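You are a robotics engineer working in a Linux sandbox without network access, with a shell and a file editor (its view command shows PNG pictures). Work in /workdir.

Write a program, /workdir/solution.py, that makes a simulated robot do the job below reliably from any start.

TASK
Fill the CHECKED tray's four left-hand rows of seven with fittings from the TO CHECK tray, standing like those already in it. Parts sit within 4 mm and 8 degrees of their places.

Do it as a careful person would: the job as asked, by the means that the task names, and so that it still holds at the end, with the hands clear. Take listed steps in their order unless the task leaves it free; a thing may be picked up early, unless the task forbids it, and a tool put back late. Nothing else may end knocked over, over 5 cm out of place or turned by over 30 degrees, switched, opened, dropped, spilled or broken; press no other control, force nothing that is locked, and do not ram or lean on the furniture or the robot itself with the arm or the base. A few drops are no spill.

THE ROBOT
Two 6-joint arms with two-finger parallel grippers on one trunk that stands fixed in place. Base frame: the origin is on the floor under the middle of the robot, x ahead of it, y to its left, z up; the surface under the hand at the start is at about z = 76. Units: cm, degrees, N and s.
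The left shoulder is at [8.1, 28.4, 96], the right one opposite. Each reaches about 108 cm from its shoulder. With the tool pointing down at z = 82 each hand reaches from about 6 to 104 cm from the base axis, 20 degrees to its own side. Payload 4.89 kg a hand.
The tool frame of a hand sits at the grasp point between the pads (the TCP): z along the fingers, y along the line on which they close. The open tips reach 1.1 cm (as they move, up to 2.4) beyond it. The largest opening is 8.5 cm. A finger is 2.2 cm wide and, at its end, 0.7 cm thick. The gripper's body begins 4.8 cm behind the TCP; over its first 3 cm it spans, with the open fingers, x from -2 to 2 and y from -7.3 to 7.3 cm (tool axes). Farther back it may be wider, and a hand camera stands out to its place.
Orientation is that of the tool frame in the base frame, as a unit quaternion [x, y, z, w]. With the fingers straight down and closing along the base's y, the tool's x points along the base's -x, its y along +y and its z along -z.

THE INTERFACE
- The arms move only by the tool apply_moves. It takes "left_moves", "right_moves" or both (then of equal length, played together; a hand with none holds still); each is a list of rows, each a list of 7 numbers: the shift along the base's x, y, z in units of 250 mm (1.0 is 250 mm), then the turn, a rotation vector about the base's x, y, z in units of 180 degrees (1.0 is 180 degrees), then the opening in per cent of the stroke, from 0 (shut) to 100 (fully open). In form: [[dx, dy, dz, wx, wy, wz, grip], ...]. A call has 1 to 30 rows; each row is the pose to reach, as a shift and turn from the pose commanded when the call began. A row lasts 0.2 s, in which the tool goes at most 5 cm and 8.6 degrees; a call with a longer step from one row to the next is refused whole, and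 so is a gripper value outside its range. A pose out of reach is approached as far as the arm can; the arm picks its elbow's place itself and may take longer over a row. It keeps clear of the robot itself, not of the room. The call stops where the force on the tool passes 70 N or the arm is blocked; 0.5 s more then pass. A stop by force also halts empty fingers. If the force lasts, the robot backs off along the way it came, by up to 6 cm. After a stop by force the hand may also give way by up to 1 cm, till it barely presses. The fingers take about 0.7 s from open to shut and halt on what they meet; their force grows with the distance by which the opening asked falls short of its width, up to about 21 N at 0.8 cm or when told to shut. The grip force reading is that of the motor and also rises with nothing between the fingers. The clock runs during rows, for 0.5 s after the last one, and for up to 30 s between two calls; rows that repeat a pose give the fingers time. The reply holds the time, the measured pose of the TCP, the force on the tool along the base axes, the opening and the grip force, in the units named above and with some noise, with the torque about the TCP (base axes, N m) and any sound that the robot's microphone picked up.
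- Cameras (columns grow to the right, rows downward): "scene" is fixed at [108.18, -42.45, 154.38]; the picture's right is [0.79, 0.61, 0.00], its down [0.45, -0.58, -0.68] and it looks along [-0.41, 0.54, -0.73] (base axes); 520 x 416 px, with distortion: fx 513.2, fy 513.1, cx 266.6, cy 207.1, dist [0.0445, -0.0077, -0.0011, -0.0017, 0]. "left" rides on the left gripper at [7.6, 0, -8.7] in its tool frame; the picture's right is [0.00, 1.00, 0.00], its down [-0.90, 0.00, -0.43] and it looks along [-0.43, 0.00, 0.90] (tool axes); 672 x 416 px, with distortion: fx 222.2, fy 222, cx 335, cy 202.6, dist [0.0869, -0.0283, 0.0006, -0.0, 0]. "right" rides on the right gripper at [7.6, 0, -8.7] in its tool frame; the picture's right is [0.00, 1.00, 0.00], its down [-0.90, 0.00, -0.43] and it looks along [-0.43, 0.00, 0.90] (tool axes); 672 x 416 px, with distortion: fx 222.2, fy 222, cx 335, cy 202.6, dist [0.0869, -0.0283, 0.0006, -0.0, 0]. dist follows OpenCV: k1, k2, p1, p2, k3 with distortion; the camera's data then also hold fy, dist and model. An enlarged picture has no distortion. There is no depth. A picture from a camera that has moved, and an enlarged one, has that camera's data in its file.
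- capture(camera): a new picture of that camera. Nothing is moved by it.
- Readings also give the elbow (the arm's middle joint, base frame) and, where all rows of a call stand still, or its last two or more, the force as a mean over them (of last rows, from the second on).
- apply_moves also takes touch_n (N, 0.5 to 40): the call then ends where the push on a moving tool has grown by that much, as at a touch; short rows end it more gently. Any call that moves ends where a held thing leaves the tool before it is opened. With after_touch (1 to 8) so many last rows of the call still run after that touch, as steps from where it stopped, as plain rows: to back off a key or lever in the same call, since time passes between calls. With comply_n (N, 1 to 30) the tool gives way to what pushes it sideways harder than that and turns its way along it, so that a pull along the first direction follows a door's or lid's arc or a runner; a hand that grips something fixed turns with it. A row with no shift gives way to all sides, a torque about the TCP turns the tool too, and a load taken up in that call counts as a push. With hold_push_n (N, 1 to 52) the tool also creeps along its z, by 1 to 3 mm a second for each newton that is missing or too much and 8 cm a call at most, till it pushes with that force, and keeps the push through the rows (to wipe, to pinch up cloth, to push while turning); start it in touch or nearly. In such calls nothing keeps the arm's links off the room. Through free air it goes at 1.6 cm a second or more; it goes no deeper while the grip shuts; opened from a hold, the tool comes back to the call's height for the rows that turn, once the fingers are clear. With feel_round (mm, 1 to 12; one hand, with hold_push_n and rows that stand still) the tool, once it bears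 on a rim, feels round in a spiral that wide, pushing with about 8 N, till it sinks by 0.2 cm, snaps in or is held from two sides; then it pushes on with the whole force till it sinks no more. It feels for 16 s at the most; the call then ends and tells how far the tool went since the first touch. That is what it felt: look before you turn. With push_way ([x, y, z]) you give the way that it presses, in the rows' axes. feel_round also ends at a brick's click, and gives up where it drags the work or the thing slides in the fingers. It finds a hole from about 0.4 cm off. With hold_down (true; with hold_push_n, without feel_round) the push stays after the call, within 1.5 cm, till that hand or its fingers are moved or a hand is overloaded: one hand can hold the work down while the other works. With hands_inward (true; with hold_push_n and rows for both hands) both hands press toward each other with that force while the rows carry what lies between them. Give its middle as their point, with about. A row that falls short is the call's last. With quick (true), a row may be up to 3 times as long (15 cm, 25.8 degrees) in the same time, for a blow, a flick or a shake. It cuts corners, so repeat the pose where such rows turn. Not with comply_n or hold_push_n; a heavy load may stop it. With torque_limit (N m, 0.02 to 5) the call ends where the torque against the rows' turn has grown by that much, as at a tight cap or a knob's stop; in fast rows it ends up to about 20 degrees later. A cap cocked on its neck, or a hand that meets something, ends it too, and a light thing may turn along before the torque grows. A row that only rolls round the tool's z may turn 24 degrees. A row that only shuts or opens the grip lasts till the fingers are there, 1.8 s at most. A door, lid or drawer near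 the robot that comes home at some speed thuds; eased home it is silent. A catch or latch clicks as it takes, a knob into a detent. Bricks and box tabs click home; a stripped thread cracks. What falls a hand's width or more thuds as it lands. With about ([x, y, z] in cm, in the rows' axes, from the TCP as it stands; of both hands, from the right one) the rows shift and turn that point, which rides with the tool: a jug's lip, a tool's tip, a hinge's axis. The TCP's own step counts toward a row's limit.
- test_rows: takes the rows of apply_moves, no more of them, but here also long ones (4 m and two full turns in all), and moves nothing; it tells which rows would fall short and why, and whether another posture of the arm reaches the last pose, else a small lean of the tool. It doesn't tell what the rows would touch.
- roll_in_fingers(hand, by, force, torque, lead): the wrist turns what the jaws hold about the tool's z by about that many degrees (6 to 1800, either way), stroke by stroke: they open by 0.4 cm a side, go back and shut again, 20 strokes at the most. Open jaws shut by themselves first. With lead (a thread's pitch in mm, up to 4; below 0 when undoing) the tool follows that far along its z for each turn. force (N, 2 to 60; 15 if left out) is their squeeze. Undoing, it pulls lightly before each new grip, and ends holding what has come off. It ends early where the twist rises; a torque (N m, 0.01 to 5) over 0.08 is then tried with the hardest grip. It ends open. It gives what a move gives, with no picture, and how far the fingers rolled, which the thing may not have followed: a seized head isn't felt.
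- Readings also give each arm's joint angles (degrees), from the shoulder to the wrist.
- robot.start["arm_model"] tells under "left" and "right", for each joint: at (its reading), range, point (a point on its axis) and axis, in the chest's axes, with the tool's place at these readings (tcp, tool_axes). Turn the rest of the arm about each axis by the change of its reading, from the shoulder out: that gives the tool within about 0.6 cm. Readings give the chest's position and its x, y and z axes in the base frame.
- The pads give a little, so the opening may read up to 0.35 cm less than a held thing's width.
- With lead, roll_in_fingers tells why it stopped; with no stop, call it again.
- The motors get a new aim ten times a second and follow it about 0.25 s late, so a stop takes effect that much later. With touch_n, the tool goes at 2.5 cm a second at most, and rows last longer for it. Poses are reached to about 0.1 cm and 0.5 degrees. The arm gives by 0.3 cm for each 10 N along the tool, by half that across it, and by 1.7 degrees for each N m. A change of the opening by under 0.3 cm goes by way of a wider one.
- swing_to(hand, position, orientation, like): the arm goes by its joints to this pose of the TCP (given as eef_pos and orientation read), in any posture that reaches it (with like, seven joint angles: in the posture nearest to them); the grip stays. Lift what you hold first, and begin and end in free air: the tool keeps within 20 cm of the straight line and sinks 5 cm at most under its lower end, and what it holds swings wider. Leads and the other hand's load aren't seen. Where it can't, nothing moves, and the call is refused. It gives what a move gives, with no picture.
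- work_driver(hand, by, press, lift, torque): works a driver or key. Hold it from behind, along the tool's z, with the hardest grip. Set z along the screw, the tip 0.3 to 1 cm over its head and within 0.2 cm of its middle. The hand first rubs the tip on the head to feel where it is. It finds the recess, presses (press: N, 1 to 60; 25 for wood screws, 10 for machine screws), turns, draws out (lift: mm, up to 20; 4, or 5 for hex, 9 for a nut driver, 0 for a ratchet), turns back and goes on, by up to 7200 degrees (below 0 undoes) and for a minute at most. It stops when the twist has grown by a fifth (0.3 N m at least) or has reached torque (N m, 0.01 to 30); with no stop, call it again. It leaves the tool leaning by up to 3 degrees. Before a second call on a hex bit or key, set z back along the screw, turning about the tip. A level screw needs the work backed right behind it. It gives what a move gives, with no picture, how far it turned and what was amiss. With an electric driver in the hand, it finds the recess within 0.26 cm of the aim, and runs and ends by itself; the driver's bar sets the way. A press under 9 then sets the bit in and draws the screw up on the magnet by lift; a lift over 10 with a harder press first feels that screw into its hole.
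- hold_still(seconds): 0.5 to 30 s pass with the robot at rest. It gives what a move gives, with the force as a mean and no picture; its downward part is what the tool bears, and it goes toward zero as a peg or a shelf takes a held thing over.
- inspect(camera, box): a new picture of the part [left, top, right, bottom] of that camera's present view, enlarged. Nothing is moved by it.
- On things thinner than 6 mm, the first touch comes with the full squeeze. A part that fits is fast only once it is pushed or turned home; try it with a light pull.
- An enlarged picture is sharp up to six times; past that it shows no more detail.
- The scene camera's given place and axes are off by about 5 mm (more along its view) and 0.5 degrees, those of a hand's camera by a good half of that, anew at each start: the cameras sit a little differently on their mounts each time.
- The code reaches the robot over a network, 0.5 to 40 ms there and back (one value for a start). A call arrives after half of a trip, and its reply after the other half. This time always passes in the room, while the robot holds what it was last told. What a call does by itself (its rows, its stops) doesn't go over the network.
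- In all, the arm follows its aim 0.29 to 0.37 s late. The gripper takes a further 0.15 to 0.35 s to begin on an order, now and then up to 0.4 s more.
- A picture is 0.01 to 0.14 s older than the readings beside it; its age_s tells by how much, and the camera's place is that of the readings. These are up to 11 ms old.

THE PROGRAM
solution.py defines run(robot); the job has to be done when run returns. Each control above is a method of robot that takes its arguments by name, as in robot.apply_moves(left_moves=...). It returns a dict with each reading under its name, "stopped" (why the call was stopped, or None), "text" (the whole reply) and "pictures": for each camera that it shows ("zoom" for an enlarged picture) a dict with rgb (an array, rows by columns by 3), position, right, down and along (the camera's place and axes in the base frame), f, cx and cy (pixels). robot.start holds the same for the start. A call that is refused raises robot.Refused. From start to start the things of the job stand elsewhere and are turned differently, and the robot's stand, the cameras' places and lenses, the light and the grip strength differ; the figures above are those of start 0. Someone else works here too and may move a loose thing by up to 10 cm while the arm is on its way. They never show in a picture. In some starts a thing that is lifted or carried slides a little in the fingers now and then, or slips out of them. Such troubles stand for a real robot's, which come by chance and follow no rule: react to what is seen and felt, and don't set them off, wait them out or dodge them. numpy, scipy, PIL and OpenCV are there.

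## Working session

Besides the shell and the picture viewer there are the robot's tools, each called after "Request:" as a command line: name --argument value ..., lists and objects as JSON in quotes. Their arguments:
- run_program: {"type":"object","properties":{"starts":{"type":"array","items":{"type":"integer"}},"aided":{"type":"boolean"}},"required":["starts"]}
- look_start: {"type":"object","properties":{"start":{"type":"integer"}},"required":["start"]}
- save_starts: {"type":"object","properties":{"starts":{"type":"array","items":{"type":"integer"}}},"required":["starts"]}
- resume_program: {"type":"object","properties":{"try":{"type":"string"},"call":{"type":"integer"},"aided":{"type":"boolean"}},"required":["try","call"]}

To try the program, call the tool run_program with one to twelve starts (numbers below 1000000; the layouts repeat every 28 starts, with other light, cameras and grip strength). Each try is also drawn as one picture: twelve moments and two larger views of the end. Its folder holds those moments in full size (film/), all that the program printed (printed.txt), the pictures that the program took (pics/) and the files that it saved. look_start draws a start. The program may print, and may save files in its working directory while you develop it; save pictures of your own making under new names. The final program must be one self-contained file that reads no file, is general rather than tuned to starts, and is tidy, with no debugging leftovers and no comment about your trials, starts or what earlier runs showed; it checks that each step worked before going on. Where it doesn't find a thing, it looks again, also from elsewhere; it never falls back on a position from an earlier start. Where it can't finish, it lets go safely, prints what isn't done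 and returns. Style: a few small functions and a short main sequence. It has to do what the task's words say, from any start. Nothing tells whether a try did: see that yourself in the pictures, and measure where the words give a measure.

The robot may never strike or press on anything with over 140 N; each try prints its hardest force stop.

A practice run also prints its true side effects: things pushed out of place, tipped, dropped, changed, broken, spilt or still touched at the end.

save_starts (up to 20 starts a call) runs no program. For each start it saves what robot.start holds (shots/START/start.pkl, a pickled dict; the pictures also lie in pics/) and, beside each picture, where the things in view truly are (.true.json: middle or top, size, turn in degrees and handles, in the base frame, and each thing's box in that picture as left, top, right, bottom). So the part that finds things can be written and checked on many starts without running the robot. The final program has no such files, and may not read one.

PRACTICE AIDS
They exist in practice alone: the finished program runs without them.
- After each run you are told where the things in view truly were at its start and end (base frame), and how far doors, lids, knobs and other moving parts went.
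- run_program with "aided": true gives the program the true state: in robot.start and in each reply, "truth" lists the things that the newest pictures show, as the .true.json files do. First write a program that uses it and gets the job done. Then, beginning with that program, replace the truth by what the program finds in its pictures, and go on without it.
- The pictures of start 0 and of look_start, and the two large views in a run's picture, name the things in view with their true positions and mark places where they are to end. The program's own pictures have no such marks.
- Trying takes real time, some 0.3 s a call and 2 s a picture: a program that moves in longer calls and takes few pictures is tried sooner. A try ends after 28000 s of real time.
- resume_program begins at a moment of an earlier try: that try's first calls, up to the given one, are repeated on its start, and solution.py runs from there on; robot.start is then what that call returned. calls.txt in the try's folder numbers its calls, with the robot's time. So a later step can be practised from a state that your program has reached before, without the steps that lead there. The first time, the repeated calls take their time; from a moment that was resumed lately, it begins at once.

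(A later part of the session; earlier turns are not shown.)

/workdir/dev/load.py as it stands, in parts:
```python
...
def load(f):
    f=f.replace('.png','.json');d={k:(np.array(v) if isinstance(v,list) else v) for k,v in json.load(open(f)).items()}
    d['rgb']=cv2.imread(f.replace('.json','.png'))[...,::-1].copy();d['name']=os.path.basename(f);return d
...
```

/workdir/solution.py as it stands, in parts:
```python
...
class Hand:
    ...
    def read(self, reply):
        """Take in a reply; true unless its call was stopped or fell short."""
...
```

```bash
cd /workdir && ls shots | head -30 && f=$(ls shots/0/pics/*scene.true.json 2>/dev/null || ls shots/*/pics/*scene.true.json | head -1) && echo $f && python - "$f" <<'EOF'
import json,sys
d=json.load(open(sys.argv[1]))
print(type(d), len(d))
items=d if isinstance(d,list) else d.get('things',d)
for t in (items if isinstance(items,list) else items.items()):
    print(str(t)[:230])
EOF
python -c "import ast;ast.parse(open('solution.py').read());print('parses')"; cmp solution.py runs/023_start2034/solution.py && echo identical to the tried file
```

```text
0
1
10
11
12
13
14
15
16
17
18
19
2
20
21
22
23
24
25
26
27
3
4
5
6
7
8
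9
shots/0/pics/000_scene.true.json
<class 'dict'> 2
{'name': 'brass fitting', 'centre': [98.0, 2.2, 80.7], 'size': [3.0, 2.6, 5.0], 'yaw': 86.0, 'tilt': 0, 'foot_top_z': [78.2, 83.2], 'box': [373, 320, 394, 344]}
{'name': 'brass fitting', 'centre': [98.1, -1.5, 80.7], 'size': [3.0, 2.6, 5.0], 'yaw': 35.0, 'tilt': 0, 'foot_top_z': [78.2, 83.2], 'box': [362, 337, 382, 360]}
{'name': 'brass fitting', 'centre': [98.1, -5.1, 80.7], 'size': [3.0, 2.6, 5.0], 'yaw': 79.0, 'tilt': 0, 'foot_top_z': [78.2, 83.2], 'box': [350, 354, 371, 379]}
{'name': 'brass fitting', 'centre': [94.3, -5.2, 80.7], 'size': [3.0, 2.6, 5.0], 'yaw': -77.0, 'tilt': 0, 'foot_top_z': [78.2, 83.2], 'box': [329, 341, 350, 365]}
{'name': 'brass fitting', 'centre': [76.0, 2.2, 80.7], 'size': [3.0, 2.6, 5.0], 'yaw': -26.0, 'tilt': 0, 'foot_top_z': [78.2, 83.2], 'box': [265, 253, 282, 274]}
{'name': 'brass fitting', 'centre': [79.6, 2.3, 80.7], 'size': [3.0, 2.6, 5.0], 'yaw': -150.0, 'tilt': 0, 'foot_top_z': [78.2, 83.2], 'box': [282, 263, 299, 285]}
{'name': 'brass fitting', 'centre': [83.3, 2.2, 80.7], 'size': [3.0, 2.6, 5.0], 'yaw': 160.0, 'tilt': 0, 'foot_top_z': [78.2, 83.2], 'box': [298, 274, 316, 296]}
{'name': 'brass fitting', 'centre': [87.0, 2.3, 80.7], 'size': [3.0, 2.6, 5.0], 'yaw': -28.0, 'tilt': 0, 'foot_top_z': [78.2, 83.2], 'box': [316, 284, 335, 307]}
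{'name': 'brass fitting', 'centre': [90.7, 2.2, 80.7], 'size': [3.0, 2.6, 5.0], 'yaw': -31.0, 'tilt': 0, 'foot_top_z': [78.2, 83.2], 'box': [335, 296, 354, 319]}
{'name': 'brass fitting', 'centre': [94.4, 2.2, 80.7], 'size': [3.0, 2.6, 5.0], 'yaw': 144.0, 'tilt': 0, 'foot_top_z': [78.2, 83.2], 'box': [354, 308, 374, 332]}
{'name': 'brass fitting', 'centre': [75.9, -1.4, 80.7], 'size': [3.0, 2.6, 5.0], 'yaw': -139.0, 'tilt': 0, 'foot_top_z': [78.2, 83.2], 'box': [252, 266, 269, 288]}
{'name': 'brass fitting', 'centre': [79.7, -1.4, 80.7], 'size': [3.0, 2.6, 5.0], 'yaw': 159.0, 'tilt': 0, 'foot_top_z': [78.2, 83.2], 'box': [269, 277, 287, 299]}
{'name': 'brass fitting', 'centre': [83.3, -1.4, 80.7], 'size': [3.0, 2.6, 5.0], 'yaw': -142.0, 'tilt': 0, 'foot_top_z': [78.2, 83.2], 'box': [286, 288, 305, 310]}
{'name': 'brass fitting', 'centre': [87.0, -1.5, 80.7], 'size': [3.0, 2.6, 5.0], 'yaw': -85.0, 'tilt': 0, 'foot_top_z': [78.2, 83.2], 'box': [304, 300, 323, 322]}
{'name': 'brass fitting', 'centre': [90.6, -1.5, 80.7], 'size': [3.0, 2.6, 5.0], 'yaw': 143.0, 'tilt': 0, 'foot_top_z': [78.2, 83.2], 'box': [323, 312, 341, 335]}
{'name': 'brass fitting', 'centre': [94.3, -1.5, 80.7], 'size': [3.0, 2.6, 5.0], 'yaw': 144.0, 'tilt': 0, 'foot_top_z': [78.2, 83.2], 'box': [341, 324, 362, 348]}
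parses
identical to the tried file
```

View /workdir/runs/023_start2033/film.png

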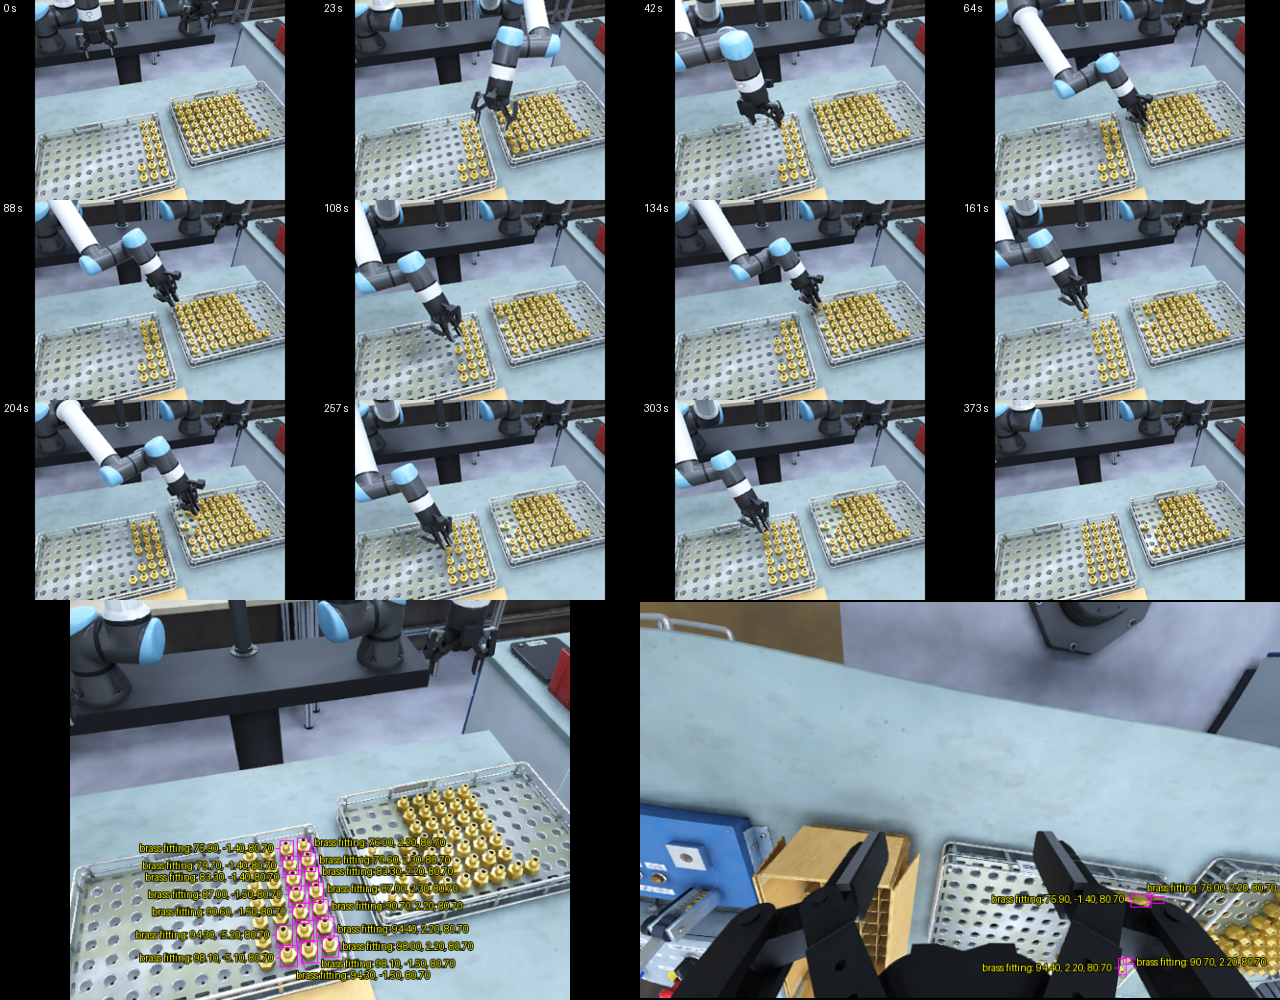

